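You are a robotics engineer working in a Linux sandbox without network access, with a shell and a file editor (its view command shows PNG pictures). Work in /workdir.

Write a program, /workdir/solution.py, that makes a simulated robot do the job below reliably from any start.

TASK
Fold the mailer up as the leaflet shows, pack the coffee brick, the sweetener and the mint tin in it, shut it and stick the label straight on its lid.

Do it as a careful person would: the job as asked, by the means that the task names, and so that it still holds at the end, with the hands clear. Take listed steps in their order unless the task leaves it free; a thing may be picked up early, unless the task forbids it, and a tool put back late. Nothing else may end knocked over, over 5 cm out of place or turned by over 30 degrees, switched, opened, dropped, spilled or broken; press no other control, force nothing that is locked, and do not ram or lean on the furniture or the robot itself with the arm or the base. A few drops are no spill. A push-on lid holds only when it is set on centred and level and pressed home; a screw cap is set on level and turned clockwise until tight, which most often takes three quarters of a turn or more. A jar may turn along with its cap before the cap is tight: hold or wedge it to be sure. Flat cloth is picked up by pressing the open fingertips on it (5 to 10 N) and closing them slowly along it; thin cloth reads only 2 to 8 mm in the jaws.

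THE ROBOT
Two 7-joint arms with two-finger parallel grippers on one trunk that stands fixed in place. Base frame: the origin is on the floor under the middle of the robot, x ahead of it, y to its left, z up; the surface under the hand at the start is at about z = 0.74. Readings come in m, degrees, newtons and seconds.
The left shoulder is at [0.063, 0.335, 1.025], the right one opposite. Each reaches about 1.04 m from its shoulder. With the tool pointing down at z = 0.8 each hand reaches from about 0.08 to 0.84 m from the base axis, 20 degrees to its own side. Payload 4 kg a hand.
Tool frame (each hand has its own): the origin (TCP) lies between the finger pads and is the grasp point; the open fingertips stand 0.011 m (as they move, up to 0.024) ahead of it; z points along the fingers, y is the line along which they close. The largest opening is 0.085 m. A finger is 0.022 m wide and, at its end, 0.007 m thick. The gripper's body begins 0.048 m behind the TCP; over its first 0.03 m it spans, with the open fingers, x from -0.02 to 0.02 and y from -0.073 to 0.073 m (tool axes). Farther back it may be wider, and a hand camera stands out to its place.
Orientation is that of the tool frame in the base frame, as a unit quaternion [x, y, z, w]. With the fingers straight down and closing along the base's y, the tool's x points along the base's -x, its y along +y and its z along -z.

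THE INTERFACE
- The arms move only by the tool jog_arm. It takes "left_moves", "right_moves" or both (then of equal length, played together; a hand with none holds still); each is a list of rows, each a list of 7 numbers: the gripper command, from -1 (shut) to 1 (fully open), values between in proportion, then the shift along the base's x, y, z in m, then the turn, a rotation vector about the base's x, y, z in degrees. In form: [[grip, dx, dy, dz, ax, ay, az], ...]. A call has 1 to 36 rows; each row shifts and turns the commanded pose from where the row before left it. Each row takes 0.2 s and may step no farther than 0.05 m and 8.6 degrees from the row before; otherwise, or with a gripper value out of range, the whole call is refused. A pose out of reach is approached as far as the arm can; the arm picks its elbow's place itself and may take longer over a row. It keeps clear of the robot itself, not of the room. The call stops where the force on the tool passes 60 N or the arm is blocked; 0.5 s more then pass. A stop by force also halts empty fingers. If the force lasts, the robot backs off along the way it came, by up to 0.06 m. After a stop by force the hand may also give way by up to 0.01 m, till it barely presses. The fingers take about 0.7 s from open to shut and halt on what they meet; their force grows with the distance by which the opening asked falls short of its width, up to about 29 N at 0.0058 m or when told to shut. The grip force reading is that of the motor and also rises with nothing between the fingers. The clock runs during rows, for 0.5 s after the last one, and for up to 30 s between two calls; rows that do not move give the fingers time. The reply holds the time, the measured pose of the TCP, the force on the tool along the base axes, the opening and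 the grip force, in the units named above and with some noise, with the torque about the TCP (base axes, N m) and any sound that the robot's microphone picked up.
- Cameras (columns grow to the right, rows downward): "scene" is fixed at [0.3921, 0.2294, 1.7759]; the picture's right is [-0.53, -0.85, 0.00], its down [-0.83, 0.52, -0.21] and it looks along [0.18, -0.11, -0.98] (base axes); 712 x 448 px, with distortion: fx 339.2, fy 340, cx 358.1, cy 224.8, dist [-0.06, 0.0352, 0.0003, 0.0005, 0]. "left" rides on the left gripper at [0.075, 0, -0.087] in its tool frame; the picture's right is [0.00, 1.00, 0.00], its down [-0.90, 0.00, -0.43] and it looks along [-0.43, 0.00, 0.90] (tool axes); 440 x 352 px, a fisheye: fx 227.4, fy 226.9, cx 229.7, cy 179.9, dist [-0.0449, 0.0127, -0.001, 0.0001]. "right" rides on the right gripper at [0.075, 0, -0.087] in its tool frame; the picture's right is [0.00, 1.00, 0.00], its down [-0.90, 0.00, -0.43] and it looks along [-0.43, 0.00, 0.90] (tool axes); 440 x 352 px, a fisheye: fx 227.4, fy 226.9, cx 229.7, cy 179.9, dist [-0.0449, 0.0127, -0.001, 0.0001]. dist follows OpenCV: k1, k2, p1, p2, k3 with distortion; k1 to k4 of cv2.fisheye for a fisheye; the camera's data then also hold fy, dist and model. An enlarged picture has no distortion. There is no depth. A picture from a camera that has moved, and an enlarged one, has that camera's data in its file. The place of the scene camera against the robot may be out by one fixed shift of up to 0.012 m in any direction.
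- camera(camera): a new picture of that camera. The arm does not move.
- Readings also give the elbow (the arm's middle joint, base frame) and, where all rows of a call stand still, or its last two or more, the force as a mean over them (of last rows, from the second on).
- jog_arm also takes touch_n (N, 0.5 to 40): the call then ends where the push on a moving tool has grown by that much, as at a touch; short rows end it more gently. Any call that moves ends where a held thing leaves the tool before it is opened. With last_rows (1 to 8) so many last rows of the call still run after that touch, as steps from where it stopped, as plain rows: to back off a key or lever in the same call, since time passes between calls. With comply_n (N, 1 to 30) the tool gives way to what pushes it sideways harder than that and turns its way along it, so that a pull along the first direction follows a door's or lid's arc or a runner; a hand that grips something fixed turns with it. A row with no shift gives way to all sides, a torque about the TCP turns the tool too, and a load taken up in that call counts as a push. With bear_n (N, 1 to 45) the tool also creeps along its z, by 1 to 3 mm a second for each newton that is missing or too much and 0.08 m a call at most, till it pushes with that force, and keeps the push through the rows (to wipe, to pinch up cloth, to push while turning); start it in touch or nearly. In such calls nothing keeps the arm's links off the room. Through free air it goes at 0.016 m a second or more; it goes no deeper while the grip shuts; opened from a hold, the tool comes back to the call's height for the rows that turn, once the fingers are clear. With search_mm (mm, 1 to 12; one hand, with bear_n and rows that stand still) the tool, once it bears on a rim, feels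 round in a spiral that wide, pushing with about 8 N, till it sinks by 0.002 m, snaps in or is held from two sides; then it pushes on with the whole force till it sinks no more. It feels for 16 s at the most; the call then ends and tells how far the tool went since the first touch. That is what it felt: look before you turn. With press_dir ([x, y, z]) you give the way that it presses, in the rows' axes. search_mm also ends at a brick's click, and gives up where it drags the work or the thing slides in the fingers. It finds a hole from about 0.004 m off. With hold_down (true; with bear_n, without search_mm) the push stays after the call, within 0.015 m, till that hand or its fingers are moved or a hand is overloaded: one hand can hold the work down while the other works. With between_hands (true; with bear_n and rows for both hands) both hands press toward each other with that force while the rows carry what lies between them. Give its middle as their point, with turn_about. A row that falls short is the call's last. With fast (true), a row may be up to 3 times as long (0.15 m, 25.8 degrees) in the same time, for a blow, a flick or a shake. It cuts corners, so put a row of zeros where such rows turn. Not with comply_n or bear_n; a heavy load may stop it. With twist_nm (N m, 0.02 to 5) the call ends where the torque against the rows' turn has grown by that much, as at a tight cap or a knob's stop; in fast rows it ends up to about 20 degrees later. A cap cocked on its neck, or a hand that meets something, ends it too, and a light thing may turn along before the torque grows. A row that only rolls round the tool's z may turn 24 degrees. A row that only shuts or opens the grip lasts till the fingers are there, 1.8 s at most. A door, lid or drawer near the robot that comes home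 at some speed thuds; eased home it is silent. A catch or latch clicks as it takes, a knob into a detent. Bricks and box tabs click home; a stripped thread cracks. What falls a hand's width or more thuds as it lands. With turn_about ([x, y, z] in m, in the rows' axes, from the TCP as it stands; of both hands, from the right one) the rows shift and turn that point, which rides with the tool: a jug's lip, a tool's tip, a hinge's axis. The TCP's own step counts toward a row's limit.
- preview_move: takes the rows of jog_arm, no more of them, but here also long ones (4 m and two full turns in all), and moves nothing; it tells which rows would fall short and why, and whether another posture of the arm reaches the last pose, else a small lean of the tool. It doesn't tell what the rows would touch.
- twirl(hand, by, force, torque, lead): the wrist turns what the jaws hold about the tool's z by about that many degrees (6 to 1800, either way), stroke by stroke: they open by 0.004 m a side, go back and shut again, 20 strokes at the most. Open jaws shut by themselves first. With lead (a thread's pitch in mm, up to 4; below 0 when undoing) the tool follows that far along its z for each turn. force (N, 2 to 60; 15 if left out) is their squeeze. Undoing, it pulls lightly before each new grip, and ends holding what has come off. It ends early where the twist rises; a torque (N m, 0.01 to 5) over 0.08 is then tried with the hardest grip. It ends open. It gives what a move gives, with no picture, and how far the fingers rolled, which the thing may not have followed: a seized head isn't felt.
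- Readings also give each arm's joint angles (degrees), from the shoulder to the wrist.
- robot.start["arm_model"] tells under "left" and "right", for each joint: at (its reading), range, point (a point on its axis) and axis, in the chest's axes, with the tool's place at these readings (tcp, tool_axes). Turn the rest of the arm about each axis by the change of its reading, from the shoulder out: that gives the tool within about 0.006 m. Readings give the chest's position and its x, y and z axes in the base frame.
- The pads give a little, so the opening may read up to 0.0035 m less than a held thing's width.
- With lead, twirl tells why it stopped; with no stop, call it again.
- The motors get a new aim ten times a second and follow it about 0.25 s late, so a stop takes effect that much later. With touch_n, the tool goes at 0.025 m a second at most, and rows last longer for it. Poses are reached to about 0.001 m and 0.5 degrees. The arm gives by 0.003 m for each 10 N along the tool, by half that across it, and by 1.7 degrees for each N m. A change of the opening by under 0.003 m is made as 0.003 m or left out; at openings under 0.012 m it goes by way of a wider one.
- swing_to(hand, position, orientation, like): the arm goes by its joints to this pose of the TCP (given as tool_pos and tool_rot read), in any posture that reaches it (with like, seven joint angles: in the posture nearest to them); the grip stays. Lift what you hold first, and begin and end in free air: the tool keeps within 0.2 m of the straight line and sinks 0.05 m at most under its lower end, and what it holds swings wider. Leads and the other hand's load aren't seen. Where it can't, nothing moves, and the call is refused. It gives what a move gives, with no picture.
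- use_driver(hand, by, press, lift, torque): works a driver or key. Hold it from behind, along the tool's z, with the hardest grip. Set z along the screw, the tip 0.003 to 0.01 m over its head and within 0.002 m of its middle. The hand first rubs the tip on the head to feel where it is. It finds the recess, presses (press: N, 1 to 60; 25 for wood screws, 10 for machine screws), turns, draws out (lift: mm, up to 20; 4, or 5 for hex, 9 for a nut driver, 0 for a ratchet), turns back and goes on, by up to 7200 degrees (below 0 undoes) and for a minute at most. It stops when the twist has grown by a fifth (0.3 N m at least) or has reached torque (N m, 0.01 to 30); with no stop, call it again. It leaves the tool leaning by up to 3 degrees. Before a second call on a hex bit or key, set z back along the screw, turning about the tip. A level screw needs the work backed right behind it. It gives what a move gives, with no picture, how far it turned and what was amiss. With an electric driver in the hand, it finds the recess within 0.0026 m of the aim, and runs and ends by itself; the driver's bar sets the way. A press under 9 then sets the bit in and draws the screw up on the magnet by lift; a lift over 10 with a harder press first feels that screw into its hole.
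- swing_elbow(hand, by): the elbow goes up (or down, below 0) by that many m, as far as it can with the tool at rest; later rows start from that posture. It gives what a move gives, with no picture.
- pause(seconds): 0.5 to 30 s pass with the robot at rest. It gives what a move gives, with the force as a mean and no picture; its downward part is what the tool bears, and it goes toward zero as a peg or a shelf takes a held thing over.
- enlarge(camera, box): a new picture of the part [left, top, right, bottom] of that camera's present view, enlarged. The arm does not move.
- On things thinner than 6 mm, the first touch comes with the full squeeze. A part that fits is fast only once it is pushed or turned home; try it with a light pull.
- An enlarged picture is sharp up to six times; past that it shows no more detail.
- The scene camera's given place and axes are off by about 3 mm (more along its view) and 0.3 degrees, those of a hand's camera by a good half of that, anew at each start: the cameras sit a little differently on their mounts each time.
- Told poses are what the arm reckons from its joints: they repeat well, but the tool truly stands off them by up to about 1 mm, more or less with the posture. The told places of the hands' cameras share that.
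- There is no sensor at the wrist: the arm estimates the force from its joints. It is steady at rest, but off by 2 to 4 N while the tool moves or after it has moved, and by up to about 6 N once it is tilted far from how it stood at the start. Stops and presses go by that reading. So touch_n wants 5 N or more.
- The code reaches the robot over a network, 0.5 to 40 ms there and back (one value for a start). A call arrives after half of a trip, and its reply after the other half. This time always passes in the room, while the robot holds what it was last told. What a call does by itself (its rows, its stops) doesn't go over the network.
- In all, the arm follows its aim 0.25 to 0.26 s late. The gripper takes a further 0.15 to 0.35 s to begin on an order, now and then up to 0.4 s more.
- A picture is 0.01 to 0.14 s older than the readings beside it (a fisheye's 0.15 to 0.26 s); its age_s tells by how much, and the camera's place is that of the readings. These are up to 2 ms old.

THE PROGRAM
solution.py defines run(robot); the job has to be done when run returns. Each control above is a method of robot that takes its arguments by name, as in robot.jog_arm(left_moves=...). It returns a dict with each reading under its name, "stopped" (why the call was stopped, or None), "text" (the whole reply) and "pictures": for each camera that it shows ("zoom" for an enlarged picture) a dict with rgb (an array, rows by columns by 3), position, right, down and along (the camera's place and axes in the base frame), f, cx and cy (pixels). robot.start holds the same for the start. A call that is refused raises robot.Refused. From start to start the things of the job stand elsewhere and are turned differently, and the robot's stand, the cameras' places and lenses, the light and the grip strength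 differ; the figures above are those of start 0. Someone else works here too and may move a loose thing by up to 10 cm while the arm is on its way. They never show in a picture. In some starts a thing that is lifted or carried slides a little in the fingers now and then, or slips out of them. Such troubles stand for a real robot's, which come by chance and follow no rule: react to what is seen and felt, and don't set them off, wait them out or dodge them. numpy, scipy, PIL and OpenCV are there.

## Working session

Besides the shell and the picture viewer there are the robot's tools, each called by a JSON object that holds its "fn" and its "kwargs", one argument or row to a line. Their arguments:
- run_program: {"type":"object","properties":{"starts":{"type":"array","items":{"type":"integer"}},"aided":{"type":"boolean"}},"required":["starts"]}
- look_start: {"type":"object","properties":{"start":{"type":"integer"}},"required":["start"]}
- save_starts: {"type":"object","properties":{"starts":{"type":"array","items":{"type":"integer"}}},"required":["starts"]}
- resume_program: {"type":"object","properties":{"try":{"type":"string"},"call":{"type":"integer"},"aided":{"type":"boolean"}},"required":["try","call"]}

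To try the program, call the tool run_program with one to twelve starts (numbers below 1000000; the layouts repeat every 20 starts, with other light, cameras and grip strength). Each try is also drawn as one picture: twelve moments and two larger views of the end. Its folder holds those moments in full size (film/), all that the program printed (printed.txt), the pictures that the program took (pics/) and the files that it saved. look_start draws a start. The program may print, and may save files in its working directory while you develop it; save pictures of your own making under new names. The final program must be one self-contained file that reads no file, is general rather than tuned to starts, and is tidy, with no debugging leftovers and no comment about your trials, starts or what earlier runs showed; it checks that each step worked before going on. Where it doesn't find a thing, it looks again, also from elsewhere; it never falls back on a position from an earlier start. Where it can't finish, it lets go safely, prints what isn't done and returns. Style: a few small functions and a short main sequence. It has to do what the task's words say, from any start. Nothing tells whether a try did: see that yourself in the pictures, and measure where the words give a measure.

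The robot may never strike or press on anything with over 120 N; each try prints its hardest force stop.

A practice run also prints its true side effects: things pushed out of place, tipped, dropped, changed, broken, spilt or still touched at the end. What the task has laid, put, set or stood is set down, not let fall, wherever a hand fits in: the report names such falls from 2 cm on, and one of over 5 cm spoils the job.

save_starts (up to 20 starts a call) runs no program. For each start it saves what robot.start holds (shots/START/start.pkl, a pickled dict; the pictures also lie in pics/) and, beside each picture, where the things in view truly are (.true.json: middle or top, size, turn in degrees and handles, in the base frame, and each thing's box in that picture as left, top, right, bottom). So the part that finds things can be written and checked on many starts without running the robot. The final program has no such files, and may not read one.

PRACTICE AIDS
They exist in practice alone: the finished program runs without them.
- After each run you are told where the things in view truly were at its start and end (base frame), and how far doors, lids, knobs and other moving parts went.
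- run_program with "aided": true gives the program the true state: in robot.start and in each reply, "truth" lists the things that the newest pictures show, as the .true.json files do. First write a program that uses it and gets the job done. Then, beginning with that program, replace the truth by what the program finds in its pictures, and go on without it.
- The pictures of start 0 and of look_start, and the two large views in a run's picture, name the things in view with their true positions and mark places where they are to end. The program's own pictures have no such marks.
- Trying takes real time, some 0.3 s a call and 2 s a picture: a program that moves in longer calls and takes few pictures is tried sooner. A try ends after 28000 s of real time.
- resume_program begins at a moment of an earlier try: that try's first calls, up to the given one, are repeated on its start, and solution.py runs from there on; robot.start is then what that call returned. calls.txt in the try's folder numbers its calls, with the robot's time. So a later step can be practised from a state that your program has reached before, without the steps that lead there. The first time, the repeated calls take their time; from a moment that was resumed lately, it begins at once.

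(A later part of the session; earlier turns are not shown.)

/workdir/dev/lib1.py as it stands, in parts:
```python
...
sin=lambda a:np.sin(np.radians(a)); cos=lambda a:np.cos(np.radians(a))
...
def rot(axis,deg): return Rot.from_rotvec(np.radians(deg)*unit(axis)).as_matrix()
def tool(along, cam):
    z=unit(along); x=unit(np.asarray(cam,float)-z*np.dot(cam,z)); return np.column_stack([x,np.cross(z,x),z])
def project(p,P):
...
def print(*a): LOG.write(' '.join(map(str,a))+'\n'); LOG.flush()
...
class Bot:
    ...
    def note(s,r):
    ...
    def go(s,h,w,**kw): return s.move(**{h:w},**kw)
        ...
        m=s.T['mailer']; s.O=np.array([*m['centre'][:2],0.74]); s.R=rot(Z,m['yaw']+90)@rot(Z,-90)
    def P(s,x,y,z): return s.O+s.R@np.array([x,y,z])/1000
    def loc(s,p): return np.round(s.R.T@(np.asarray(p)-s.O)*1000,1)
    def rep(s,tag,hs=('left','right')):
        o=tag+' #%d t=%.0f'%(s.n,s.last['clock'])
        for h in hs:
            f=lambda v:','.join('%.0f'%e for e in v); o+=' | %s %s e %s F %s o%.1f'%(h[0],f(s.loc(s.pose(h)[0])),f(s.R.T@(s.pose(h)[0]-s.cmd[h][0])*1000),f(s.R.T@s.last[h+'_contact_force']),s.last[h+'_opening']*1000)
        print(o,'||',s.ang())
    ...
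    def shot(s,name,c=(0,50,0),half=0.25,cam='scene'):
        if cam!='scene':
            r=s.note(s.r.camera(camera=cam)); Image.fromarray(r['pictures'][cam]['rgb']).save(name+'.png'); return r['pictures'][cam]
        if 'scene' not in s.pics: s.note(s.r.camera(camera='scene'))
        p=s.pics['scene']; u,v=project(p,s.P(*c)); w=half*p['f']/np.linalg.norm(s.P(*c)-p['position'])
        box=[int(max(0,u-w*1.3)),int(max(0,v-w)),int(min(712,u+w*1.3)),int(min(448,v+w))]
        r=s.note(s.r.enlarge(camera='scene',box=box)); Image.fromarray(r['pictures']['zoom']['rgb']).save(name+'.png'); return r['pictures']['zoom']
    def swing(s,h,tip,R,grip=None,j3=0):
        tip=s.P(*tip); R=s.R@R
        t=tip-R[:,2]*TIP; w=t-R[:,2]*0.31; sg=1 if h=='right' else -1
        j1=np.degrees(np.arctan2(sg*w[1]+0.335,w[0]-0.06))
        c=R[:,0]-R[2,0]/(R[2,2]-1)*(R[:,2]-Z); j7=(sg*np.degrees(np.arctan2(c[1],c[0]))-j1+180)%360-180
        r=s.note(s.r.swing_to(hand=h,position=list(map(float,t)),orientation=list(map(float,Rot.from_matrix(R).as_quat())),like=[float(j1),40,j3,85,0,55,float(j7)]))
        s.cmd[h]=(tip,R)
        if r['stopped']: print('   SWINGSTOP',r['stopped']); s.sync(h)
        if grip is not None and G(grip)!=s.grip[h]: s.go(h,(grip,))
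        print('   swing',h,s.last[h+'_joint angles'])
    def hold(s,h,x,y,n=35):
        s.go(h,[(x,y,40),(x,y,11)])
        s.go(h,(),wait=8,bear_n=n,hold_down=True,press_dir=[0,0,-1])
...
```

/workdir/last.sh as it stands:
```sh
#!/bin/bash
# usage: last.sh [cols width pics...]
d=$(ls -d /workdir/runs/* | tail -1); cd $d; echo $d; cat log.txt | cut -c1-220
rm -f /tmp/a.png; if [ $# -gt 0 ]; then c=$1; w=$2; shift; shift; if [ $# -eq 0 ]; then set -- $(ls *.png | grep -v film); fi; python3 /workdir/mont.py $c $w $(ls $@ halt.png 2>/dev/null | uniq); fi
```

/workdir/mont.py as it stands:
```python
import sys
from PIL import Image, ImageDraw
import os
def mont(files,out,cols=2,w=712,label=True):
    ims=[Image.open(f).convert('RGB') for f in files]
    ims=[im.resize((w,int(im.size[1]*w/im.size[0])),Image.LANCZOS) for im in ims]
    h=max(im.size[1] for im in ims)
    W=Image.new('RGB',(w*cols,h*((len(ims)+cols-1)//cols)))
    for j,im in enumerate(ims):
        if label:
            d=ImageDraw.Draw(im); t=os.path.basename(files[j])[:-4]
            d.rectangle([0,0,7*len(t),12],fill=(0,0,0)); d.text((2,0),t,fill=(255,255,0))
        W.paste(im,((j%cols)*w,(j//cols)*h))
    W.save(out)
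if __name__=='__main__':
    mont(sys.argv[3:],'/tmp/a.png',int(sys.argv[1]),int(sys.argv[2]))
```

```bash
cd /workdir && python3 - <<'EOF'
s=open('dev/lib1.py').read()
s=s.replace("def swing(s,h,tip,R,grip=None,j3=0):","def swing(s,h,tip,R,grip=None,j3=0,like=None):").replace("like=[float(j1),40,j3,85,0,55,float(j7)]","like=like or [float(j1),40,j3,85,0,55,float(j7)]")
s=s.replace("    def P(s,x,y,z)","""    def on(s,name):
        m=s.T[name]; s.O=np.array([*m['centre'][:2],0.74]); s.R=rot(Z,m['yaw'])
    def zoom(s,name,cam,c,half):
        p=s.note(s.r.camera(camera=cam))['pictures'][cam]; u,v=project(p,s.P(*c)); w=half*p['f']/np.linalg.norm(s.P(*c)-p['position'])
        box=[int(max(0,u-w*1.3)),int(max(0,v-w)),int(min(440,u+w*1.3)),int(min(352,v+w))]
        r=s.note(s.r.enlarge(camera=cam,box=box)); Image.fromarray(r['pictures']['zoom']['rgb']).save(name+'.png'); return r['pictures']['zoom']
    def P(s,x,y,z)""")
open('dev/lib1.py','w').write(s)
EOF
cat > dev/e6.py <<'EOF'
def LR(beta,a):
    f=np.array([0,cos(beta),-sin(beta)]); return tool(cos(a)*f+sin(a)*X,(cos(a)*X-sin(a)*f)*np.sign(a))
def main(b):
    b.only=('lid',)
    b.note(b.r.camera(camera='scene')); b.on('label'); print(b.T['label'])
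    R=LR(45,-50); z=R[:,2]
    b.swing('right',(60,-100,200),R,30,like=[-33,53,0,119,87,-62,44])
    b.go('left',[(-300,-50,250),(-190,-50,160,tool((1,0,-0.9),Z),85)]); b.zoom('z0','left',(0,-30,70),0.07)
    b.go('right',tuple(np.array((9,-40,75))-z*45)); b.rep('pre'); b.shot('r0',cam='right'); b.zoom('z1','left',(0,-30,70),0.07)
    b.go('right',(9,-40,75),speed=0.03,wait=1); b.rep('in'); b.shot('r1',cam='right'); b.zoom('z2','left',(0,-30,70),0.07)
    b.go('right',(0,),wait=3); b.rep('shut'); b.shot('r2',cam='right'); b.zoom('z3','left',(0,-30,70),0.07); print(b.T['label'])
    b.go('right',(9,-60,95),speed=0.03,wait=1); b.rep('pull'); b.zoom('z4','left',(0,-30,70),0.07); print(b.T['label'])
    b.go('right',(9,-100,150),speed=0.03,wait=1); b.rep('pull'); b.zoom('z5','left',(0,-50,100),0.09); print(b.T['label']); b.shot('r3',cam='right')
EOF
cat dev/lib1.py dev/e6.py > solution.py; tail -3 runs/053_start2/calls.txt
```

```text
368 782.6 s pause
369 782.7 s camera
370 782.7 s enlarge
```

{"fn": "resume_program", "kwargs": {
  "try": "053_start2",
  "call": 369,
  "aided": true
}}

```text
start 2: the program ran to its end; ended at 802 s after 5 calls; force stops 0; side effects: none; picture: runs/054_start2/film.png
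truly, at the start (base frame, m): mailer middle [0.445, -0.063, 0.741], turned -80.0 degrees; coffee brick middle [0.381, 0.233, 0.751], turned -73.0 degrees; mailer inside top [0.449, -0.063, 0.743], turned -80.0 degrees; sweetener middle [0.478, 0.256, 0.75], turned 18.0 degrees; mint tin middle [0.58, 0.189, 0.75], turned -108.0 degrees; label middle [0.611, -0.319, 0.815], turned -100.0 degrees; mailer right outer wall middle [0.469, -0.199, 0.741], turned to 0.0 degrees (shut 90.0, open 0.0); mailer right wall top middle [0.476, -0.236, 0.741], turned to 0.0 degrees (shut 90.0, open 0.0); mailer right back ear middle [0.566, -0.174, 0.741], turned to 0.0 degrees (shut 90.0, open 0.0); mailer right inner wall middle [0.483, -0.273, 0.741], turned to 0.0 degrees (shut 90.0, open 0.0); mailer right front ear middle [0.37, -0.209, 0.741], turned to -0.0 degrees (shut 90.0, open 0.0); label feeder middle [0.646, -0.325, 0.777], turned -100.0 degrees; mailer left back ear middle [0.52, 0.082, 0.741], turned to 0.0 degrees (shut 90.0, open 0.0); mailer left inner wall middle [0.407, 0.146, 0.741], turned to 0.0 degrees (shut 90.0, open 0.0); mailer back wall middle [0.544, -0.045, 0.741], turned to -0.0 degrees (shut 90.0, open 0.0); mailer left lid wing middle [0.622, 0.089, 0.741], turned to 0.0 degrees (shut 90.0, open 0.0)
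truly, at the end (base frame, m): mailer middle [0.496, -0.001, 0.741], turned -90.0 degrees; coffee brick middle [0.498, 0.051, 0.754], turned -2.0 degrees; mailer inside top [0.5, -0.001, 0.743], turned -90.0 degrees; sweetener middle [0.502, -0.001, 0.753], turned -4.0 degrees; mint tin middle [0.492, -0.049, 0.753], turned -108.0 degrees; label middle [0.611, -0.319, 0.815], turned -100.0 degrees; mailer right wall top middle [0.496, -0.101, 0.811], turned to 90.4 degrees (shut 90.0, open 0.0); mailer lid middle [0.497, -0.001, 0.808], turned to 90.9 degrees (shut 90.0, open 0.0); mailer back wall middle [0.562, -0.001, 0.776], turned to 91.1 degrees (shut 90.0, open 0.0); mailer right lid wing middle [0.497, -0.093, 0.782], turned to 89.2 degrees (shut 90.0, open 0.0); mailer right inner wall middle [0.496, -0.097, 0.776], turned to 89.1 degrees (shut 90.0, open 0.0); mailer right outer wall middle [0.496, -0.105, 0.776], turned to 89.6 degrees (shut 90.0, open 0.0); label feeder middle [0.646, -0.325, 0.777], turned -100.0 degrees; mailer left wall top middle [0.496, 0.099, 0.811], turned to 85.7 degrees (shut 90.0, open 0.0); mailer left lid wing middle [0.497, 0.091, 0.782], turned to 89.2 degrees (shut 90.0, open 0.0); mailer tuck flap middle [0.433, -0.001, 0.775], turned to 88.8 degrees (shut 90.0, open 0.0)
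truly, parts that move: mailer right outer wall turns from 90 (shut) to 0 (open) degrees: 0 at the start, 0 to 90.4 on the way, 89.6 at the end; mailer right wall top turns from 90 (shut) to 0 (open) degrees: 0 at the start, 0 to 91.1 on the way, 90.4 at the end; mailer right back ear turns from 90 (shut) to 0 (open) degrees: 0 at the start, 0 to 0 on the way, 0 at the end; mailer right inner wall turns from 90 (shut) to 0 (open) degrees: 0 at the start, 0 to 89.1 on the way, 89.1 at the end; mailer right front ear turns from 90 (shut) to 0 (open) degrees: -0 at the start, -0 to -0 on the way, -0 at the end; mailer left back ear turns from 90 (shut) to 0 (open) degrees: 0 at the start, 0 to 0 on the way, 0 at the end; mailer left inner wall turns from 90 (shut) to 0 (open) degrees: 0 at the start, 0 to 93.7 on the way, 93.7 at the end; mailer back wall turns from 90 (shut) to 0 (open) degrees: -0 at the start, -0 to 91.1 on the way, 91.1 at the end
```

```bash
cd /workdir && ./last.sh 3 480 z0.png z1.png z2.png z3.png z4.png z5.png r1.png r2.png r3.png; tail -3 $(ls -d runs/* | tail -1)/printed.txt
```

```text
/workdir/runs/054_start2
{'name': 'label', 'centre': [0.611, -0.319, 0.815], 'size': [0.095, 0.095, 0.0], 'yaw': -100.0, 'tilt': 0, 'foot_top_z': [0.814, 0.816]}
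   swing right [-32.4, 33.4, 18.3, 123.5, 103.3, -77.0, 29.0]
   TEXT left hand out of reach, approached as far as the arm can: row 22 (row 22: joint 7 at its end (1 is at the shoulder); short by 0.003 m and 4.0 degrees)
   STOP 
HALT #4 t=802 | l -242,-51,203 e 0,0,0 F 1,3,2 o85.2 | r 60,-100,200 e 0,0,-0 F 0,1,2 o30.4 || [-293.2 -168.5] -90.0 0 lid=91
```

View /tmp/a.png

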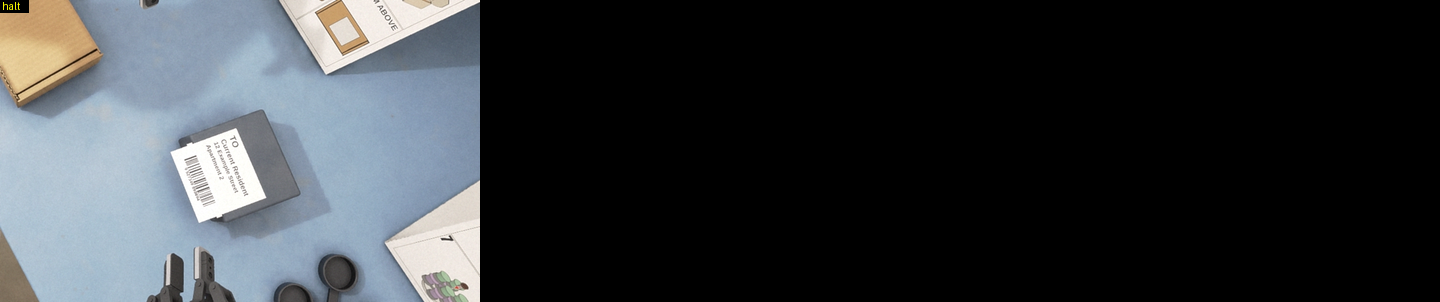

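```bash
cd /workdir && sed -i "s|b.go('left',\[(-300,-50,250),(-190,-50,160,tool((1,0,-0.9),Z),85)\]);|b.swing('left',(-170,-50,130),tool((1,0,-0.9),Z),85);|" dev/e6.py && cat dev/lib1.py dev/e6.py > solution.py
```

```text
(no output)
```

{"fn": "resume_program", "kwargs": {
  "try": "053_start2",
  "call": 369,
  "aided": true
}}

```text
start 2: the program crashed; ended at 783 s after 1 calls; force stops 0; side effects: none; picture: runs/055_start2/film.png
truly, at the start (base frame, m): mailer middle [0.445, -0.063, 0.741], turned -80.0 degrees; coffee brick middle [0.381, 0.233, 0.751], turned -73.0 degrees; mailer inside top [0.449, -0.063, 0.743], turned -80.0 degrees; sweetener middle [0.478, 0.256, 0.75], turned 18.0 degrees; mint tin middle [0.58, 0.189, 0.75], turned -108.0 degrees; label middle [0.611, -0.319, 0.815], turned -100.0 degrees; mailer right outer wall middle [0.469, -0.199, 0.741], turned to 0.0 degrees (shut 90.0, open 0.0); mailer right wall top middle [0.476, -0.236, 0.741], turned to 0.0 degrees (shut 90.0, open 0.0); mailer right back ear middle [0.566, -0.174, 0.741], turned to 0.0 degrees (shut 90.0, open 0.0); mailer right inner wall middle [0.483, -0.273, 0.741], turned to 0.0 degrees (shut 90.0, open 0.0); mailer right front ear middle [0.37, -0.209, 0.741], turned to -0.0 degrees (shut 90.0, open 0.0); label feeder middle [0.646, -0.325, 0.777], turned -100.0 degrees; mailer left back ear middle [0.52, 0.082, 0.741], turned to 0.0 degrees (shut 90.0, open 0.0); mailer left inner wall middle [0.407, 0.146, 0.741], turned to 0.0 degrees (shut 90.0, open 0.0); mailer back wall middle [0.544, -0.045, 0.741], turned to -0.0 degrees (shut 90.0, open 0.0); mailer left lid wing middle [0.622, 0.089, 0.741], turned to 0.0 degrees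 (shut 90.0, open 0.0)
truly, at the end (base frame, m): label middle [0.611, -0.319, 0.815], turned -100.0 degrees; mailer right wall top middle [0.496, -0.101, 0.811], turned to 90.4 degrees (shut 90.0, open 0.0); mailer left wall top middle [0.496, 0.099, 0.811], turned to 85.7 degrees (shut 90.0, open 0.0); mailer right outer wall middle [0.496, -0.105, 0.776], turned to 89.6 degrees (shut 90.0, open 0.0); mailer right lid wing middle [0.497, -0.093, 0.782], turned to 89.2 degrees (shut 90.0, open 0.0); mailer right inner wall middle [0.496, -0.097, 0.776], turned to 89.1 degrees (shut 90.0, open 0.0); mailer left outer wall middle [0.496, 0.103, 0.776], turned to 89.6 degrees (shut 90.0, open 0.0); mailer left inner wall middle [0.496, 0.095, 0.777], turned to 93.7 degrees (shut 90.0, open 0.0); label feeder middle [0.646, -0.325, 0.777], turned -100.0 degrees; mailer lid middle [0.497, -0.001, 0.808], turned to 90.9 degrees (shut 90.0, open 0.0); mailer front wall middle [0.43, -0.001, 0.776], turned to 89.3 degrees (shut 90.0, open 0.0); mailer tuck flap middle [0.433, -0.001, 0.775], turned to 88.8 degrees (shut 90.0, open 0.0); mailer back wall middle [0.562, -0.001, 0.776], turned to 91.1 degrees (shut 90.0, open 0.0); purple coffee capsule middle [0.445, -0.52, 0.762], turned -90.0 degrees; green coffee capsule middle [0.53, -0.52, 0.762], turned -23.0 degrees; green coffee capsule middle [0.445, -0.605, 0.762], turned 71.0 degrees
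truly, parts that move: mailer right outer wall turns from 90 (shut) to 0 (open) degrees: 0 at the start, 0 to 89.6 on the way, 89.6 at the end; mailer right wall top turns from 90 (shut) to 0 (open) degrees: 0 at the start, 0 to 90.4 on the way, 90.4 at the end; mailer right back ear turns from 90 (shut) to 0 (open) degrees: 0 at the start, 0 to 0 on the way, 0 at the end; mailer right inner wall turns from 90 (shut) to 0 (open) degrees: 0 at the start, 0 to 89.1 on the way, 89.1 at the end; mailer right front ear turns from 90 (shut) to 0 (open) degrees: -0 at the start, -0 to -0 on the way, -0 at the end; mailer left back ear turns from 90 (shut) to 0 (open) degrees: 0 at the start, 0 to 0 on the way, 0 at the end; mailer left inner wall turns from 90 (shut) to 0 (open) degrees: 0 at the start, 0 to 93.7 on the way, 93.7 at the end; mailer back wall turns from 90 (shut) to 0 (open) degrees: -0 at the start, -0 to 91.1 on the way, 91.1 at the end
Traceback (most recent call last):
  File "solution.py", line 136, in run
    try: main(Bot(robot))
              ~~~^^^^^^^
  File "solution.py", line 38, in __init__
    s.frame()
    ~~~~~~~^^
  File "solution.py", line 93, in frame
    m=s.T['mailer']; s.O=np.array([*m['centre'][:2],0.74]); s.R=rot(Z,m['yaw']+90)@rot(Z,-90)
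      ~~~^^^^^^^^^^
KeyError: 'mailer'
```

```bash
cd /workdir && ./last.sh 3 480 z0.png z1.png z2.png z3.png z4.png z5.png r1.png r2.png r3.png; tail -3 $(ls -d runs/* | tail -1)/printed.txt
```

```text
/workdir/runs/055_start2
    m=s.T['mailer']; s.O=np.array([*m['centre'][:2],0.74]); s.R=rot(Z,m['yaw']+90)@rot(Z,-90)
      ~~~^^^^^^^^^^
KeyError: 'mailer'Traceback (most recent call last):
  File "/workdir/mont.py", line 16, in <module>
    mont(sys.argv[3:],'/tmp/a.png',int(sys.argv[1]),int(sys.argv[2]))
    ~~~~^^^^^^^^^^^^^^^^^^^^^^^^^^^^^^^^^^^^^^^^^^^^^^^^^^^^^^^^^^^^^
  File "/workdir/mont.py", line 7, in mont
    h=max(im.size[1] for im in ims)
ValueError: max() iterable argument is empty
```

View /tmp/a.png

```text
The path /tmp/a.png does not exist. Please provide a valid path.
```

```bash
cd /workdir && sed -i "s|        m=s.T\['mailer'\]; s.O=|        m=s.T.get('mailer',dict(centre=[0.496,-0.001],yaw=-90)); s.O=|" dev/lib1.py && cat dev/lib1.py dev/e6.py > solution.py
```

```text
(no output)
```

{"fn": "resume_program", "kwargs": {
  "try": "053_start2",
  "call": 369,
  "aided": true
}}

```text
start 2: the program ran to its end; ended at 817 s after 27 calls; force stops 0; side effects: parcel label is still touched; picture: runs/056_start2/film.png
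truly, at the start (base frame, m): mailer middle [0.445, -0.063, 0.741], turned -80.0 degrees; coffee brick middle [0.381, 0.233, 0.751], turned -73.0 degrees; mailer inside top [0.449, -0.063, 0.743], turned -80.0 degrees; sweetener middle [0.478, 0.256, 0.75], turned 18.0 degrees; mint tin middle [0.58, 0.189, 0.75], turned -108.0 degrees; label middle [0.611, -0.319, 0.815], turned -100.0 degrees; mailer right outer wall middle [0.469, -0.199, 0.741], turned to 0.0 degrees (shut 90.0, open 0.0); mailer right wall top middle [0.476, -0.236, 0.741], turned to 0.0 degrees (shut 90.0, open 0.0); mailer right back ear middle [0.566, -0.174, 0.741], turned to 0.0 degrees (shut 90.0, open 0.0); mailer right inner wall middle [0.483, -0.273, 0.741], turned to 0.0 degrees (shut 90.0, open 0.0); mailer right front ear middle [0.37, -0.209, 0.741], turned to -0.0 degrees (shut 90.0, open 0.0); label feeder middle [0.646, -0.325, 0.777], turned -100.0 degrees; mailer left back ear middle [0.52, 0.082, 0.741], turned to 0.0 degrees (shut 90.0, open 0.0); mailer left inner wall middle [0.407, 0.146, 0.741], turned to 0.0 degrees (shut 90.0, open 0.0); mailer back wall middle [0.544, -0.045, 0.741], turned to -0.0 degrees (shut 90.0, open 0.0); mailer left lid wing middle [0.622, 0.089, 0.741], turned to 0.0 degrees (shut 90.0, open 0.0)
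truly, at the end (base frame, m): label middle [0.546, -0.312, 0.859], turned -110.0 degrees; label feeder middle [0.55, -0.315, 0.804], turned -110.0 degrees; mailer right wall top middle [0.496, -0.101, 0.811], turned to 90.4 degrees (shut 90.0, open 0.0); mailer right lid wing middle [0.497, -0.093, 0.782], turned to 89.2 degrees (shut 90.0, open 0.0); mailer right outer wall middle [0.496, -0.105, 0.776], turned to 89.6 degrees (shut 90.0, open 0.0); mailer back wall middle [0.562, -0.001, 0.776], turned to 91.1 degrees (shut 90.0, open 0.0); mailer lid middle [0.497, -0.001, 0.808], turned to 90.9 degrees (shut 90.0, open 0.0); mailer tuck flap middle [0.433, -0.001, 0.775], turned to 88.8 degrees (shut 90.0, open 0.0); mailer front wall middle [0.43, -0.001, 0.776], turned to 89.3 degrees (shut 90.0, open 0.0); green coffee capsule middle [0.53, -0.52, 0.762], turned -23.0 degrees; purple coffee capsule middle [0.445, -0.52, 0.762], turned -90.0 degrees; mailer left wall top middle [0.496, 0.099, 0.811], turned to 85.7 degrees (shut 90.0, open 0.0); mailer left inner wall middle [0.496, 0.095, 0.777], turned to 93.7 degrees (shut 90.0, open 0.0); mailer left outer wall middle [0.496, 0.103, 0.776], turned to 89.6 degrees (shut 90.0, open 0.0); purple coffee capsule middle [0.53, -0.605, 0.762], turned 4.0 degrees; green coffee capsule middle [0.445, -0.605, 0.762], turned 71.0 degrees
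truly, parts that move: mailer right outer wall turns from 90 (shut) to 0 (open) degrees: 0 at the start, 0 to 89.6 on the way, 89.6 at the end; mailer right wall top turns from 90 (shut) to 0 (open) degrees: 0 at the start, 0 to 90.4 on the way, 90.4 at the end; mailer right back ear turns from 90 (shut) to 0 (open) degrees: 0 at the start, 0 to 0 on the way, 0 at the end; mailer right inner wall turns from 90 (shut) to 0 (open) degrees: 0 at the start, 0 to 89.1 on the way, 89.1 at the end; mailer right front ear turns from 90 (shut) to 0 (open) degrees: -0 at the start, -0 to -0 on the way, -0 at the end; mailer left back ear turns from 90 (shut) to 0 (open) degrees: 0 at the start, 0 to 0 on the way, 0 at the end; mailer left inner wall turns from 90 (shut) to 0 (open) degrees: 0 at the start, 0 to 93.7 on the way, 93.7 at the end; mailer back wall turns from 90 (shut) to 0 (open) degrees: -0 at the start, -0 to 91.1 on the way, 91.1 at the end
```

```bash
cd /workdir && ./last.sh 3 480 z0.png z1.png z2.png z3.png z4.png z5.png r1.png r2.png r3.png; tail -3 $(ls -d runs/* | tail -1)/printed.txt
```

```text
/workdir/runs/056_start2
{'name': 'label', 'centre': [0.611, -0.319, 0.815], 'size': [0.095, 0.095, 0.0], 'yaw': -100.0, 'tilt': 0, 'foot_top_z': [0.814, 0.816]}
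   swing right [-32.5, 33.6, 18.1, 123.1, 103.5, -77.1, 28.6]
   swing left [9.3, 59.9, -28.1, 64.5, -29.5, 51.3, 95.1]
pre #9 t=806 | l -170,-50,130 e 0,0,-1 F 1,3,3 o85.2 | r 43,-61,96 e -0,-0,1 F -0,2,2 o30.4 ||  lid=91
in #13 t=809 | l -170,-50,130 e 0,0,-0 F 1,3,3 o85.2 | r 9,-40,75 e -0,-0,0 F 1,0,1 o30.4 ||  lid=91
shut #17 t=811 | l -170,-50,130 e 0,-0,-0 F 1,3,3 o85.2 | r 8,-40,83 e -0,-0,8 F 2,-5,14 o7.6 || [-293.2 -168.5] -90.0 0 lid=91
{'name': 'label', 'centre': [0.611, -0.319, 0.819], 'size': [0.095, 0.095, 0.0], 'yaw': -100.0, 'tilt': 0, 'foot_top_z': [0.814, 0.824]}
pull #21 t=813 | l -170,-50,129 e 0,0,-1 F 1,3,3 o85.2 | r 10,-55,94 e 1,5,-1 F -1,11,-2 o0.4 || [-293.2 -168.5] -90.0 0 lid=91
{'name': 'label', 'centre': [0.595, -0.317, 0.826], 'size': [0.095, 0.095, 0.0], 'yaw': -101.0, 'tilt': 0, 'foot_top_z': [0.814, 0.838]}
pull #24 t=817 | l -170,-50,129 e 0,0,-1 F 1,3,2 o85.2 | r 10,-100,146 e 1,0,-4 F -1,4,-17 o2.8 || [-293.2 -168.5] -90.0 0 lid=91
{'name': 'label', 'centre': [0.546, -0.312, 0.859], 'size': [0.095, 0.095, 0.0], 'yaw': -110.0, 'tilt': 33, 'foot_top_z': [0.829, 0.89]}
```

View /tmp/a.png

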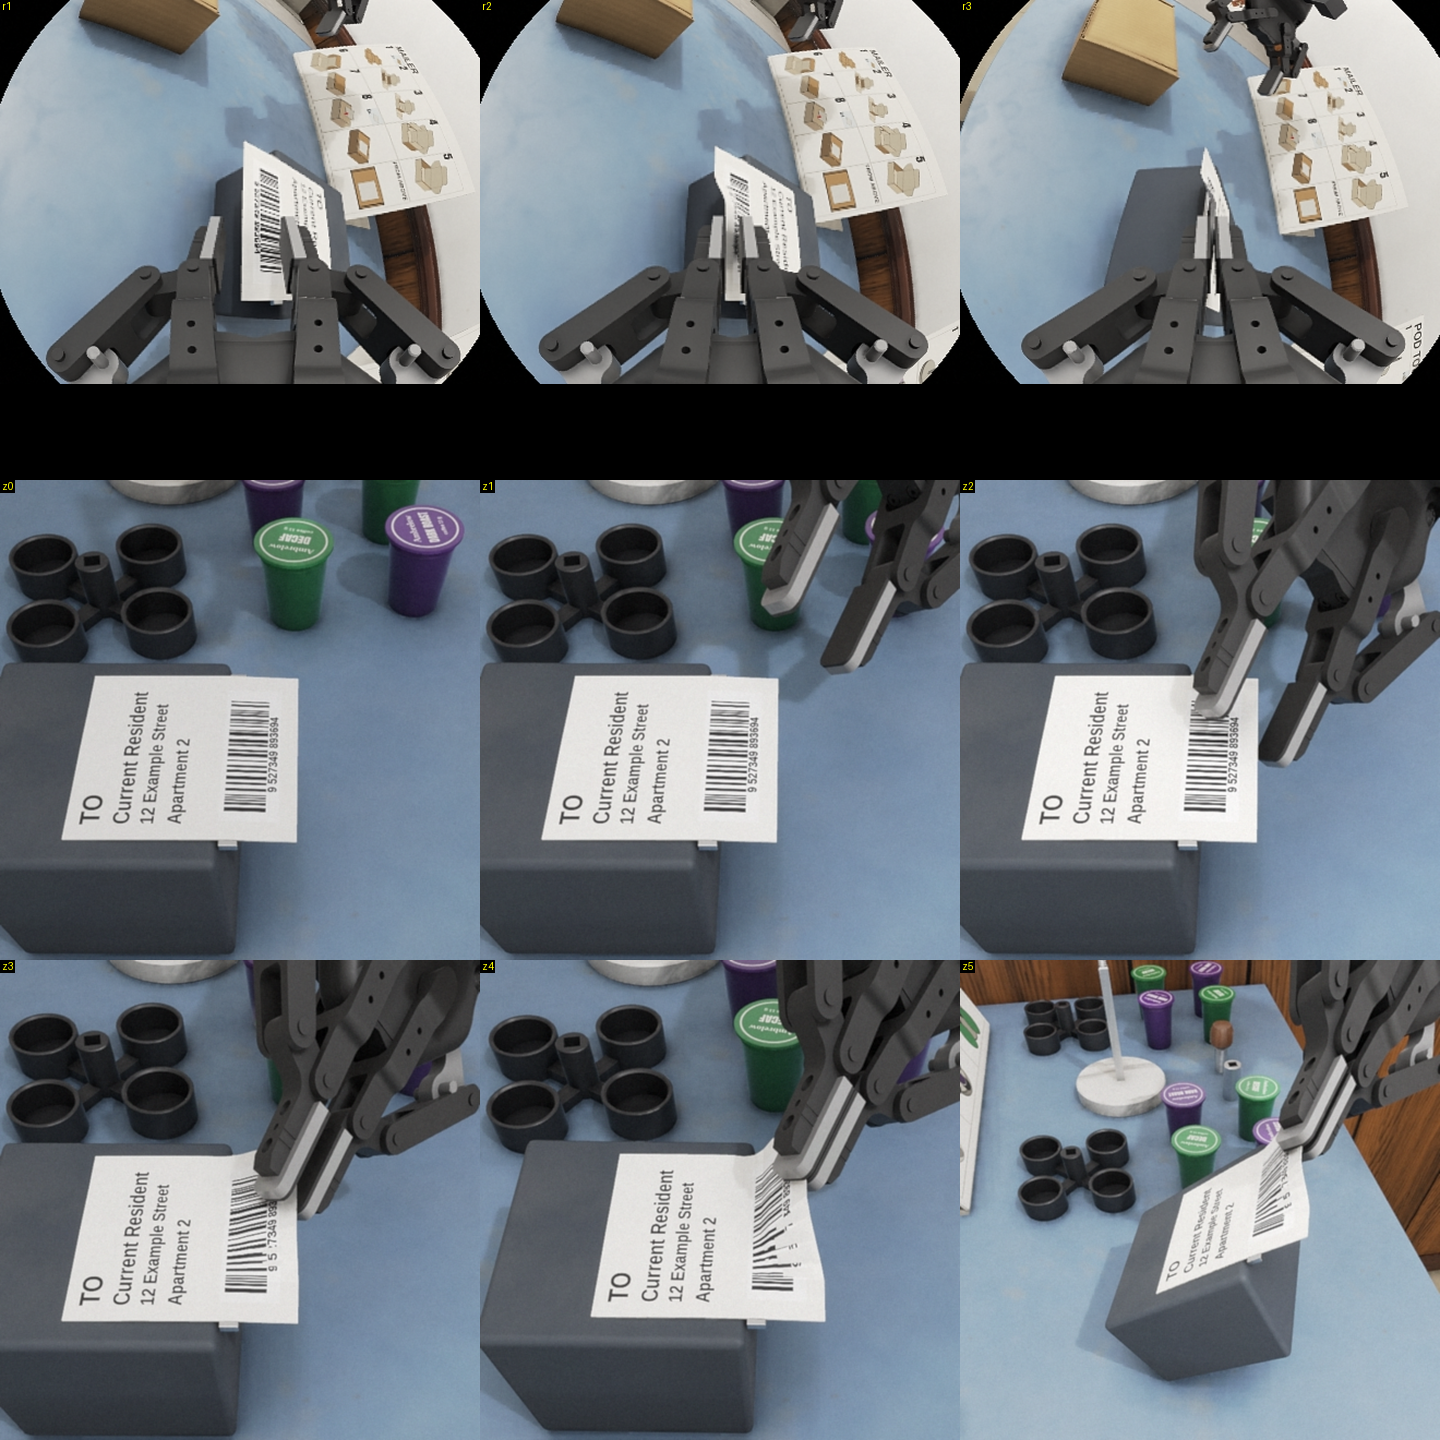

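```bash
cd /workdir && cat > dev/e6.py <<'EOF'
def LR(beta,a):
    f=np.array([0,cos(beta),-sin(beta)]); return tool(cos(a)*f+sin(a)*X,(cos(a)*X-sin(a)*f)*np.sign(a))
def at(beta,s,yf=-23,x=-8,n=0,z=75): return (x,yf-s*cos(beta)+n*sin(beta),z+s*sin(beta)+n*cos(beta),LR(beta,45))
def lab(b): t=b.T['label']; f=b.T.get('label feeder'); print('    label',b.loc(t['centre']),t['yaw'],t['tilt'],t['size'],t['foot_top_z'],'feeder',f and b.loc(f['centre']))
def main(b):
    b.only=('lid',); h='left'
    b.note(b.r.camera(camera='scene')); b.on('label')
    for k,v in b.T.items():
        if 'mailer' not in k: print(k,v['centre'],v.get('size'))
    b.swing('right',(150,-20,160),tool((-1,0,-1.3),Z),85)
    b.swing(h,(-70,-110,200),LR(30,45),32,like=[-20,50,0,110,-80,-60,-50])
    b.go(h,at(30,55,x=-45)); b.go(h,at(30,11),speed=0.04,wait=1); b.rep('in',[h]); b.zoom('z0','right',(0,-20,80),0.06)
    b.go(h,(*at(30,13),16),wait=2);  b.go(h,(*at(30,14),0),wait=3); b.rep('shut',[h]); b.zoom('z1','right',(0,-20,80),0.06); lab(b)
    b.go(h,[at(t,14) for t in (45,60,75)],speed=0.03,wait=1); b.rep('up',[h]); b.zoom('z2','right',(0,-20,80),0.06); lab(b)
    for i,d in enumerate((6,12,25,40,60,80)):
        b.go(h,at(75,14+d,-23+d),speed=0.03,wait=1); b.zoom('z%d'%(i+3),'right',(0,0,90),0.07); b.rep('peel%d'%d,[h]); lab(b)
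        if np.linalg.norm(b.last['left_contact_force'])>25: break
EOF
cat dev/lib1.py dev/e6.py > solution.py
```

```text
(no output)
```

{"fn": "resume_program", "kwargs": {
  "try": "053_start2",
  "call": 369,
  "aided": true
}}

```text
start 2: the program ran to its end; ended at 823 s after 34 calls; force stops 0; side effects: none; picture: runs/057_start2/film.png
truly, at the start (base frame, m): mailer middle [0.445, -0.063, 0.741], turned -80.0 degrees; coffee brick middle [0.381, 0.233, 0.751], turned -73.0 degrees; mailer inside top [0.449, -0.063, 0.743], turned -80.0 degrees; sweetener middle [0.478, 0.256, 0.75], turned 18.0 degrees; mint tin middle [0.58, 0.189, 0.75], turned -108.0 degrees; label middle [0.611, -0.319, 0.815], turned -100.0 degrees; mailer right outer wall middle [0.469, -0.199, 0.741], turned to 0.0 degrees (shut 90.0, open 0.0); mailer right wall top middle [0.476, -0.236, 0.741], turned to 0.0 degrees (shut 90.0, open 0.0); mailer right back ear middle [0.566, -0.174, 0.741], turned to 0.0 degrees (shut 90.0, open 0.0); mailer right inner wall middle [0.483, -0.273, 0.741], turned to 0.0 degrees (shut 90.0, open 0.0); mailer right front ear middle [0.37, -0.209, 0.741], turned to -0.0 degrees (shut 90.0, open 0.0); label feeder middle [0.646, -0.325, 0.777], turned -100.0 degrees; mailer left back ear middle [0.52, 0.082, 0.741], turned to 0.0 degrees (shut 90.0, open 0.0); mailer left inner wall middle [0.407, 0.146, 0.741], turned to 0.0 degrees (shut 90.0, open 0.0); mailer back wall middle [0.544, -0.045, 0.741], turned to -0.0 degrees (shut 90.0, open 0.0); mailer left lid wing middle [0.622, 0.089, 0.741], turned to 0.0 degrees (shut 90.0, open 0.0)
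truly, at the end (base frame, m): mailer middle [0.496, -0.001, 0.741], turned -90.0 degrees; label middle [0.652, -0.329, 0.858], turned -100.0 degrees; label feeder middle [0.668, -0.329, 0.799], turned -100.0 degrees; green coffee capsule middle [0.53, -0.52, 0.762], turned -23.0 degrees; purple coffee capsule middle [0.445, -0.52, 0.762], turned -90.0 degrees; purple coffee capsule middle [0.53, -0.605, 0.762], turned 4.0 degrees; pod tier middle [0.66, -0.55, 0.755], turned -90.0 degrees; green coffee capsule middle [0.445, -0.605, 0.762], turned 71.0 degrees; mailer right wall top middle [0.496, -0.101, 0.811], turned to 90.4 degrees (shut 90.0, open 0.0); mailer right outer wall middle [0.496, -0.105, 0.776], turned to 89.6 degrees (shut 90.0, open 0.0); mailer right inner wall middle [0.496, -0.097, 0.776], turned to 89.1 degrees (shut 90.0, open 0.0); mailer right lid wing middle [0.497, -0.093, 0.782], turned to 89.2 degrees (shut 90.0, open 0.0); pod tower base middle [0.595, -0.725, 0.799], turned -90.0 degrees; mailer back wall middle [0.562, -0.001, 0.776], turned to 91.1 degrees (shut 90.0, open 0.0); mailer lid middle [0.497, -0.001, 0.808], turned to 90.9 degrees (shut 90.0, open 0.0); mailer leaflet middle [0.954, -0.08, 0.873], turned -93.0 degrees
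truly, parts that move: mailer right outer wall turns from 90 (shut) to 0 (open) degrees: 0 at the start, 0 to 89.6 on the way, 89.6 at the end; mailer right wall top turns from 90 (shut) to 0 (open) degrees: 0 at the start, 0 to 90.4 on the way, 90.4 at the end; mailer right back ear turns from 90 (shut) to 0 (open) degrees: 0 at the start, 0 to 0 on the way, 0 at the end; mailer right inner wall turns from 90 (shut) to 0 (open) degrees: 0 at the start, 0 to 89.1 on the way, 89.1 at the end; mailer right front ear turns from 90 (shut) to 0 (open) degrees: -0 at the start, -0 to -0 on the way, -0 at the end; mailer left back ear turns from 90 (shut) to 0 (open) degrees: 0 at the start, 0 to 0 on the way, 0 at the end; mailer left inner wall turns from 90 (shut) to 0 (open) degrees: 0 at the start, 0 to 93.7 on the way, 93.7 at the end; mailer back wall turns from 90 (shut) to 0 (open) degrees: -0 at the start, -0 to 91.1 on the way, 91.1 at the end
```

```bash
cd /workdir && ./last.sh 3 400 z?.png; tail -3 $(ls -d runs/* | tail -1)/printed.txt; cd $(ls -d runs/* | tail -1); python3 /workdir/mont.py 3 400 z?.png
```

```text
/workdir/runs/057_start2
label [0.611, -0.319, 0.815] [0.095, 0.095, 0.0]
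label feeder [0.646, -0.325, 0.777] [0.12, 0.118, 0.075]
purple coffee capsule [0.445, -0.52, 0.762] [0.05, 0.05, 0.045]
green coffee capsule [0.445, -0.605, 0.762] [0.05, 0.05, 0.045]
   swing right [-44.6, 47.6, -17.9, 72.8, -22.4, 76.5, 118.6]
   swing left [51.1, 41.4, 8.9, 112.7, 22.1, -45.7, 51.7]
in #7 t=807 | l -8,-32,80 e -0,1,-1 F -2,3,2 o32.4 ||  lid=91
shut #11 t=810 | l -8,-33,85 e 0,2,3 F -1,5,4 o0.4 ||  lid=91
    label [ 0.  0. 83.] -100.0 0 [0.095, 0.095, 0.0] [0.814, 0.831] feeder [-0.2 35.5 37. ]
up #14 t=812 | l -9,-22,93 e -1,5,4 F 2,7,7 o0.4 ||  lid=91
    label [ 1.   0.2 90. ] -100.0 0 [0.095, 0.095, 0.0] [0.814, 0.846] feeder [-0.2 35.5 37. ]
peel6 #19 t=814 | l -9,-21,93 e -1,1,-2 F -1,4,2 o0.4 || [-293.2 -168.5] -90.0 0 lid=91
    label [ 2.   0.3 90. ] -100.0 0 [0.095, 0.095, 0.0] [0.814, 0.846] feeder [-0.2 35.5 37. ]
peel12 #22 t=815 | l -8,-21,95 e 1,-4,-6 F -3,-2,-2 o0.4 || [-293.2 -168.5] -90.0 0 lid=91
    label [ 2.   0.3 90. ] -100.0 0 [0.095, 0.095, 0.0] [0.814, 0.847] feeder [-0.2 35.5 37. ]
peel25 #25 t=817 | l -6,-15,107 e 2,-7,-6 F -2,-4,-4 o0.4 || [-293.2 -168.5] -90.0 0 lid=91
    label [ 1.9  6.4 97. ] -100.0 5 [0.095, 0.095, 0.0] [0.819, 0.856] feeder [ 0.3 38.6 43. ]
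peel40 #28 t=818 | l -4,-3,122 e 4,-6,-6 F -0,-3,-3 o0.8 || [-293.2 -168.5] -90.0 0 lid=91
    label [  1.8  18.6 106. ] -100.0 12 [0.095, 0.095, 0.0] [0.823, 0.869] feeder [ 0.2 44.7 49. ]
peel60 #31 t=820 | l -5,15,140 e 3,-3,-6 F 2,0,-7 o0.4 || [-293.2 -168.5] -90.0 0 lid=91
    label [  1.6  36.8 115. ] -100.0 23 [0.095, 0.095, 0.0] [0.827, 0.883] feeder [-0.3 53.8 57. ]
peel80 #34 t=822 | l -6,29,152 e 2,-3,-13 F 3,0,-6 o1.2 || [-293.2 -168.5] -90.0 0 lid=91
    label [  2.7  42.1 118. ] -100.0 26 [0.095, 0.095, 0.0] [0.828, 0.888] feeder [-0.  57.9 60. ]
```

View /tmp/a.png

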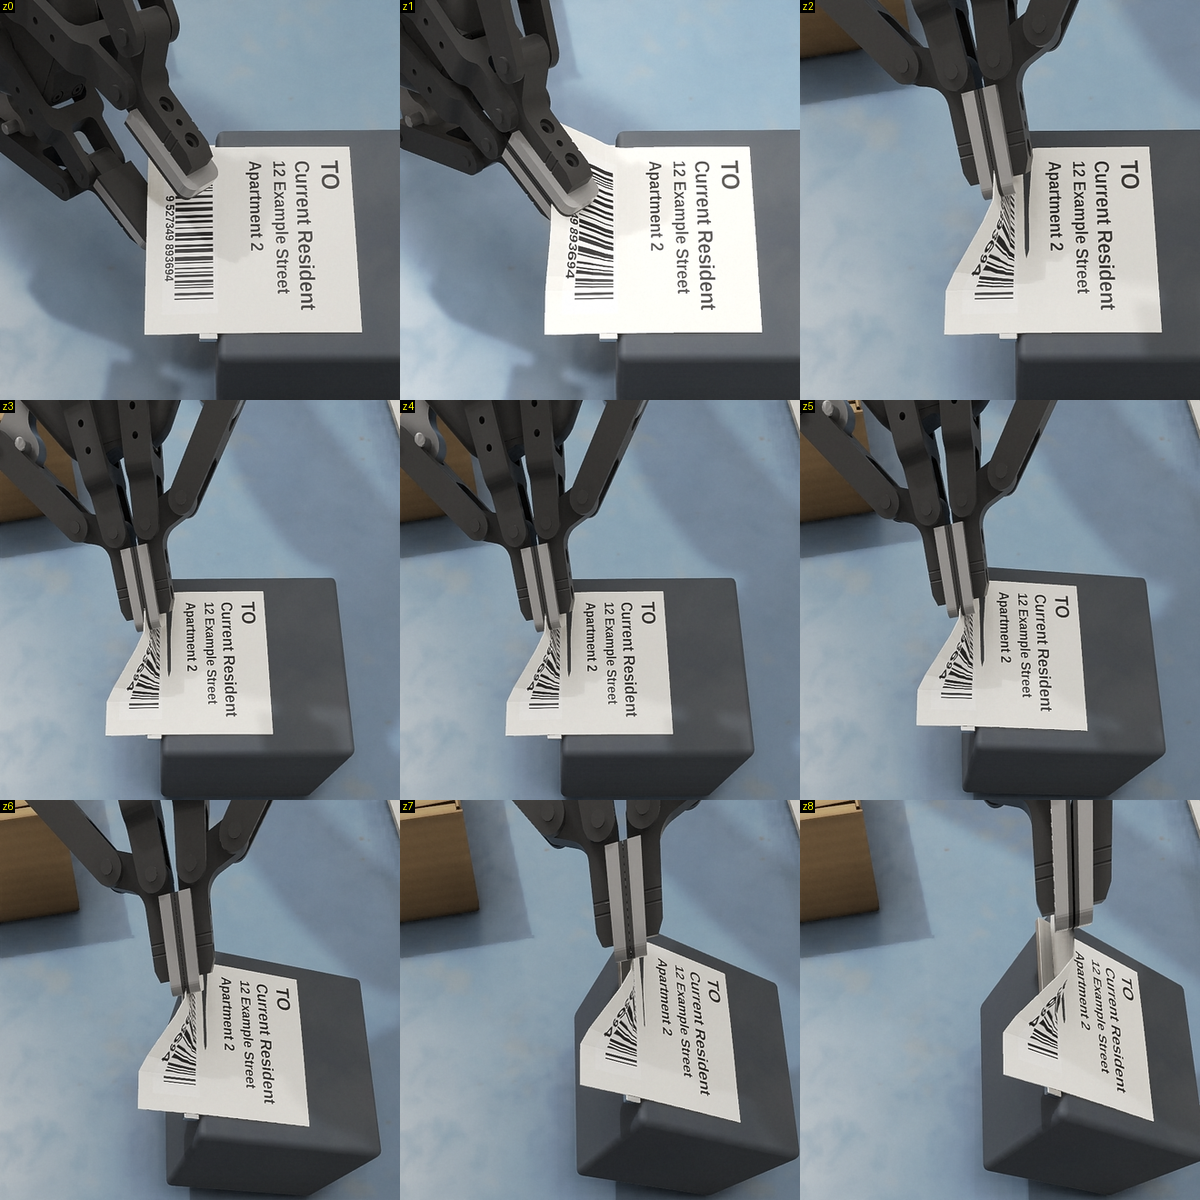

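```bash
cd /workdir && cat > dev/e6.py <<'EOF'
def LR(beta,a):
    f=np.array([0,cos(beta),-sin(beta)]); return tool(cos(a)*f+sin(a)*X,(cos(a)*X-sin(a)*f)*np.sign(a))
def at(beta,s,yf=-15.8,x=-1,n=0,z=75): return (x,yf-s*cos(beta)+n*sin(beta),z+s*sin(beta)+n*cos(beta),LR(beta,30))
def lab(b): t=b.T['label']; f=b.T.get('label feeder'); print('    label',b.loc(t['centre']),t['yaw'],t['tilt'],t['foot_top_z'],'feeder',f and b.loc(f['centre']))
def main(b):
    b.only=('x',); h='left'
    b.note(b.r.camera(camera='scene')); b.on('label')
    b.swing('right',(25,62,180),tool((-0.6,0,-1),(1,0,0)),0)
    hold(b,'right',20,62,z=80)
    b.swing(h,(-70,-110,200),LR(30,30),32,like=[40,45,0,110,20,-50,50])
    b.go(h,at(30,60,x=-25)); b.go(h,at(30,13),speed=0.04,wait=1); b.rep('in',[h])
    b.go(h,(*at(30,15),16),wait=2);  b.go(h,(*at(30,16),0),wait=3); b.rep('shut',[h]); b.zoom('z0','right',(0,-10,80),0.07); lab(b)
    b.go(h,[at(t,16) for t in (45,60)],speed=0.03,wait=1); b.rep('up',[h]); b.zoom('z1','right',(0,-10,80),0.07); lab(b)
    for i,d in enumerate((4,8,12,16,20,26,34,45,60)):
        b.go(h,at(60,16+d,-15.8+max(0,d-16)),speed=0.02,wait=2); b.zoom('z%d'%(i+2),'right',(0,0,90),0.07); b.rep('peel%d'%d,[h]); lab(b)
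EOF
cat dev/lib1.py dev/s1.py dev/e6.py > solution.py
```

```text
(no output)
```

{"fn": "resume_program", "kwargs": {
  "try": "053_start2",
  "call": 369,
  "aided": true
}}

```text
start 2: the program ran to its end; ended at 825 s after 47 calls; force stops 0; side effects: parcel label feed is still touched; picture: runs/058_start2/film.png
truly, at the start (base frame, m): mailer middle [0.445, -0.063, 0.741], turned -80.0 degrees; coffee brick middle [0.381, 0.233, 0.751], turned -73.0 degrees; mailer inside top [0.449, -0.063, 0.743], turned -80.0 degrees; sweetener middle [0.478, 0.256, 0.75], turned 18.0 degrees; mint tin middle [0.58, 0.189, 0.75], turned -108.0 degrees; label middle [0.611, -0.319, 0.815], turned -100.0 degrees; mailer right outer wall middle [0.469, -0.199, 0.741], turned to 0.0 degrees (shut 90.0, open 0.0); mailer right wall top middle [0.476, -0.236, 0.741], turned to 0.0 degrees (shut 90.0, open 0.0); mailer right back ear middle [0.566, -0.174, 0.741], turned to 0.0 degrees (shut 90.0, open 0.0); mailer right inner wall middle [0.483, -0.273, 0.741], turned to 0.0 degrees (shut 90.0, open 0.0); mailer right front ear middle [0.37, -0.209, 0.741], turned to -0.0 degrees (shut 90.0, open 0.0); label feeder middle [0.646, -0.325, 0.777], turned -100.0 degrees; mailer left back ear middle [0.52, 0.082, 0.741], turned to 0.0 degrees (shut 90.0, open 0.0); mailer left inner wall middle [0.407, 0.146, 0.741], turned to 0.0 degrees (shut 90.0, open 0.0); mailer back wall middle [0.544, -0.045, 0.741], turned to -0.0 degrees (shut 90.0, open 0.0); mailer left lid wing middle [0.622, 0.089, 0.741], turned to 0.0 degrees (shut 90.0, open 0.0)
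truly, at the end (base frame, m): label middle [0.611, -0.319, 0.815], turned -100.0 degrees; label feeder middle [0.646, -0.325, 0.777], turned -100.0 degrees; pod tier middle [0.66, -0.55, 0.755], turned -90.0 degrees; green coffee capsule middle [0.53, -0.52, 0.762], turned -23.0 degrees; mailer right wall top middle [0.496, -0.101, 0.811], turned to 90.4 degrees (shut 90.0, open 0.0); mailer right outer wall middle [0.496, -0.105, 0.776], turned to 89.6 degrees (shut 90.0, open 0.0); mailer right inner wall middle [0.496, -0.097, 0.776], turned to 89.1 degrees (shut 90.0, open 0.0); mailer right lid wing middle [0.497, -0.093, 0.782], turned to 89.2 degrees (shut 90.0, open 0.0); purple coffee capsule middle [0.445, -0.52, 0.762], turned -90.0 degrees; purple coffee capsule middle [0.53, -0.605, 0.762], turned 4.0 degrees; mailer back wall middle [0.562, -0.001, 0.776], turned to 91.1 degrees (shut 90.0, open 0.0); mailer lid middle [0.497, -0.001, 0.808], turned to 90.9 degrees (shut 90.0, open 0.0); green coffee capsule middle [0.445, -0.605, 0.762], turned 71.0 degrees; mailer tuck flap middle [0.433, -0.001, 0.775], turned to 88.8 degrees (shut 90.0, open 0.0); mailer front wall middle [0.43, -0.001, 0.776], turned to 89.3 degrees (shut 90.0, open 0.0); pod tower base middle [0.595, -0.725, 0.799], turned -90.0 degrees
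truly, parts that move: mailer right outer wall turns from 90 (shut) to 0 (open) degrees: 0 at the start, 0 to 89.6 on the way, 89.6 at the end; mailer right wall top turns from 90 (shut) to 0 (open) degrees: 0 at the start, 0 to 90.4 on the way, 90.4 at the end; mailer right back ear turns from 90 (shut) to 0 (open) degrees: 0 at the start, 0 to 0 on the way, 0 at the end; mailer right inner wall turns from 90 (shut) to 0 (open) degrees: 0 at the start, 0 to 89.1 on the way, 89.1 at the end; mailer right front ear turns from 90 (shut) to 0 (open) degrees: -0 at the start, -0 to -0 on the way, -0 at the end; mailer left back ear turns from 90 (shut) to 0 (open) degrees: 0 at the start, 0 to 0 on the way, 0 at the end; mailer left inner wall turns from 90 (shut) to 0 (open) degrees: 0 at the start, 0 to 93.7 on the way, 93.7 at the end; mailer back wall turns from 90 (shut) to 0 (open) degrees: -0 at the start, -0 to 91.1 on the way, 91.1 at the end
```

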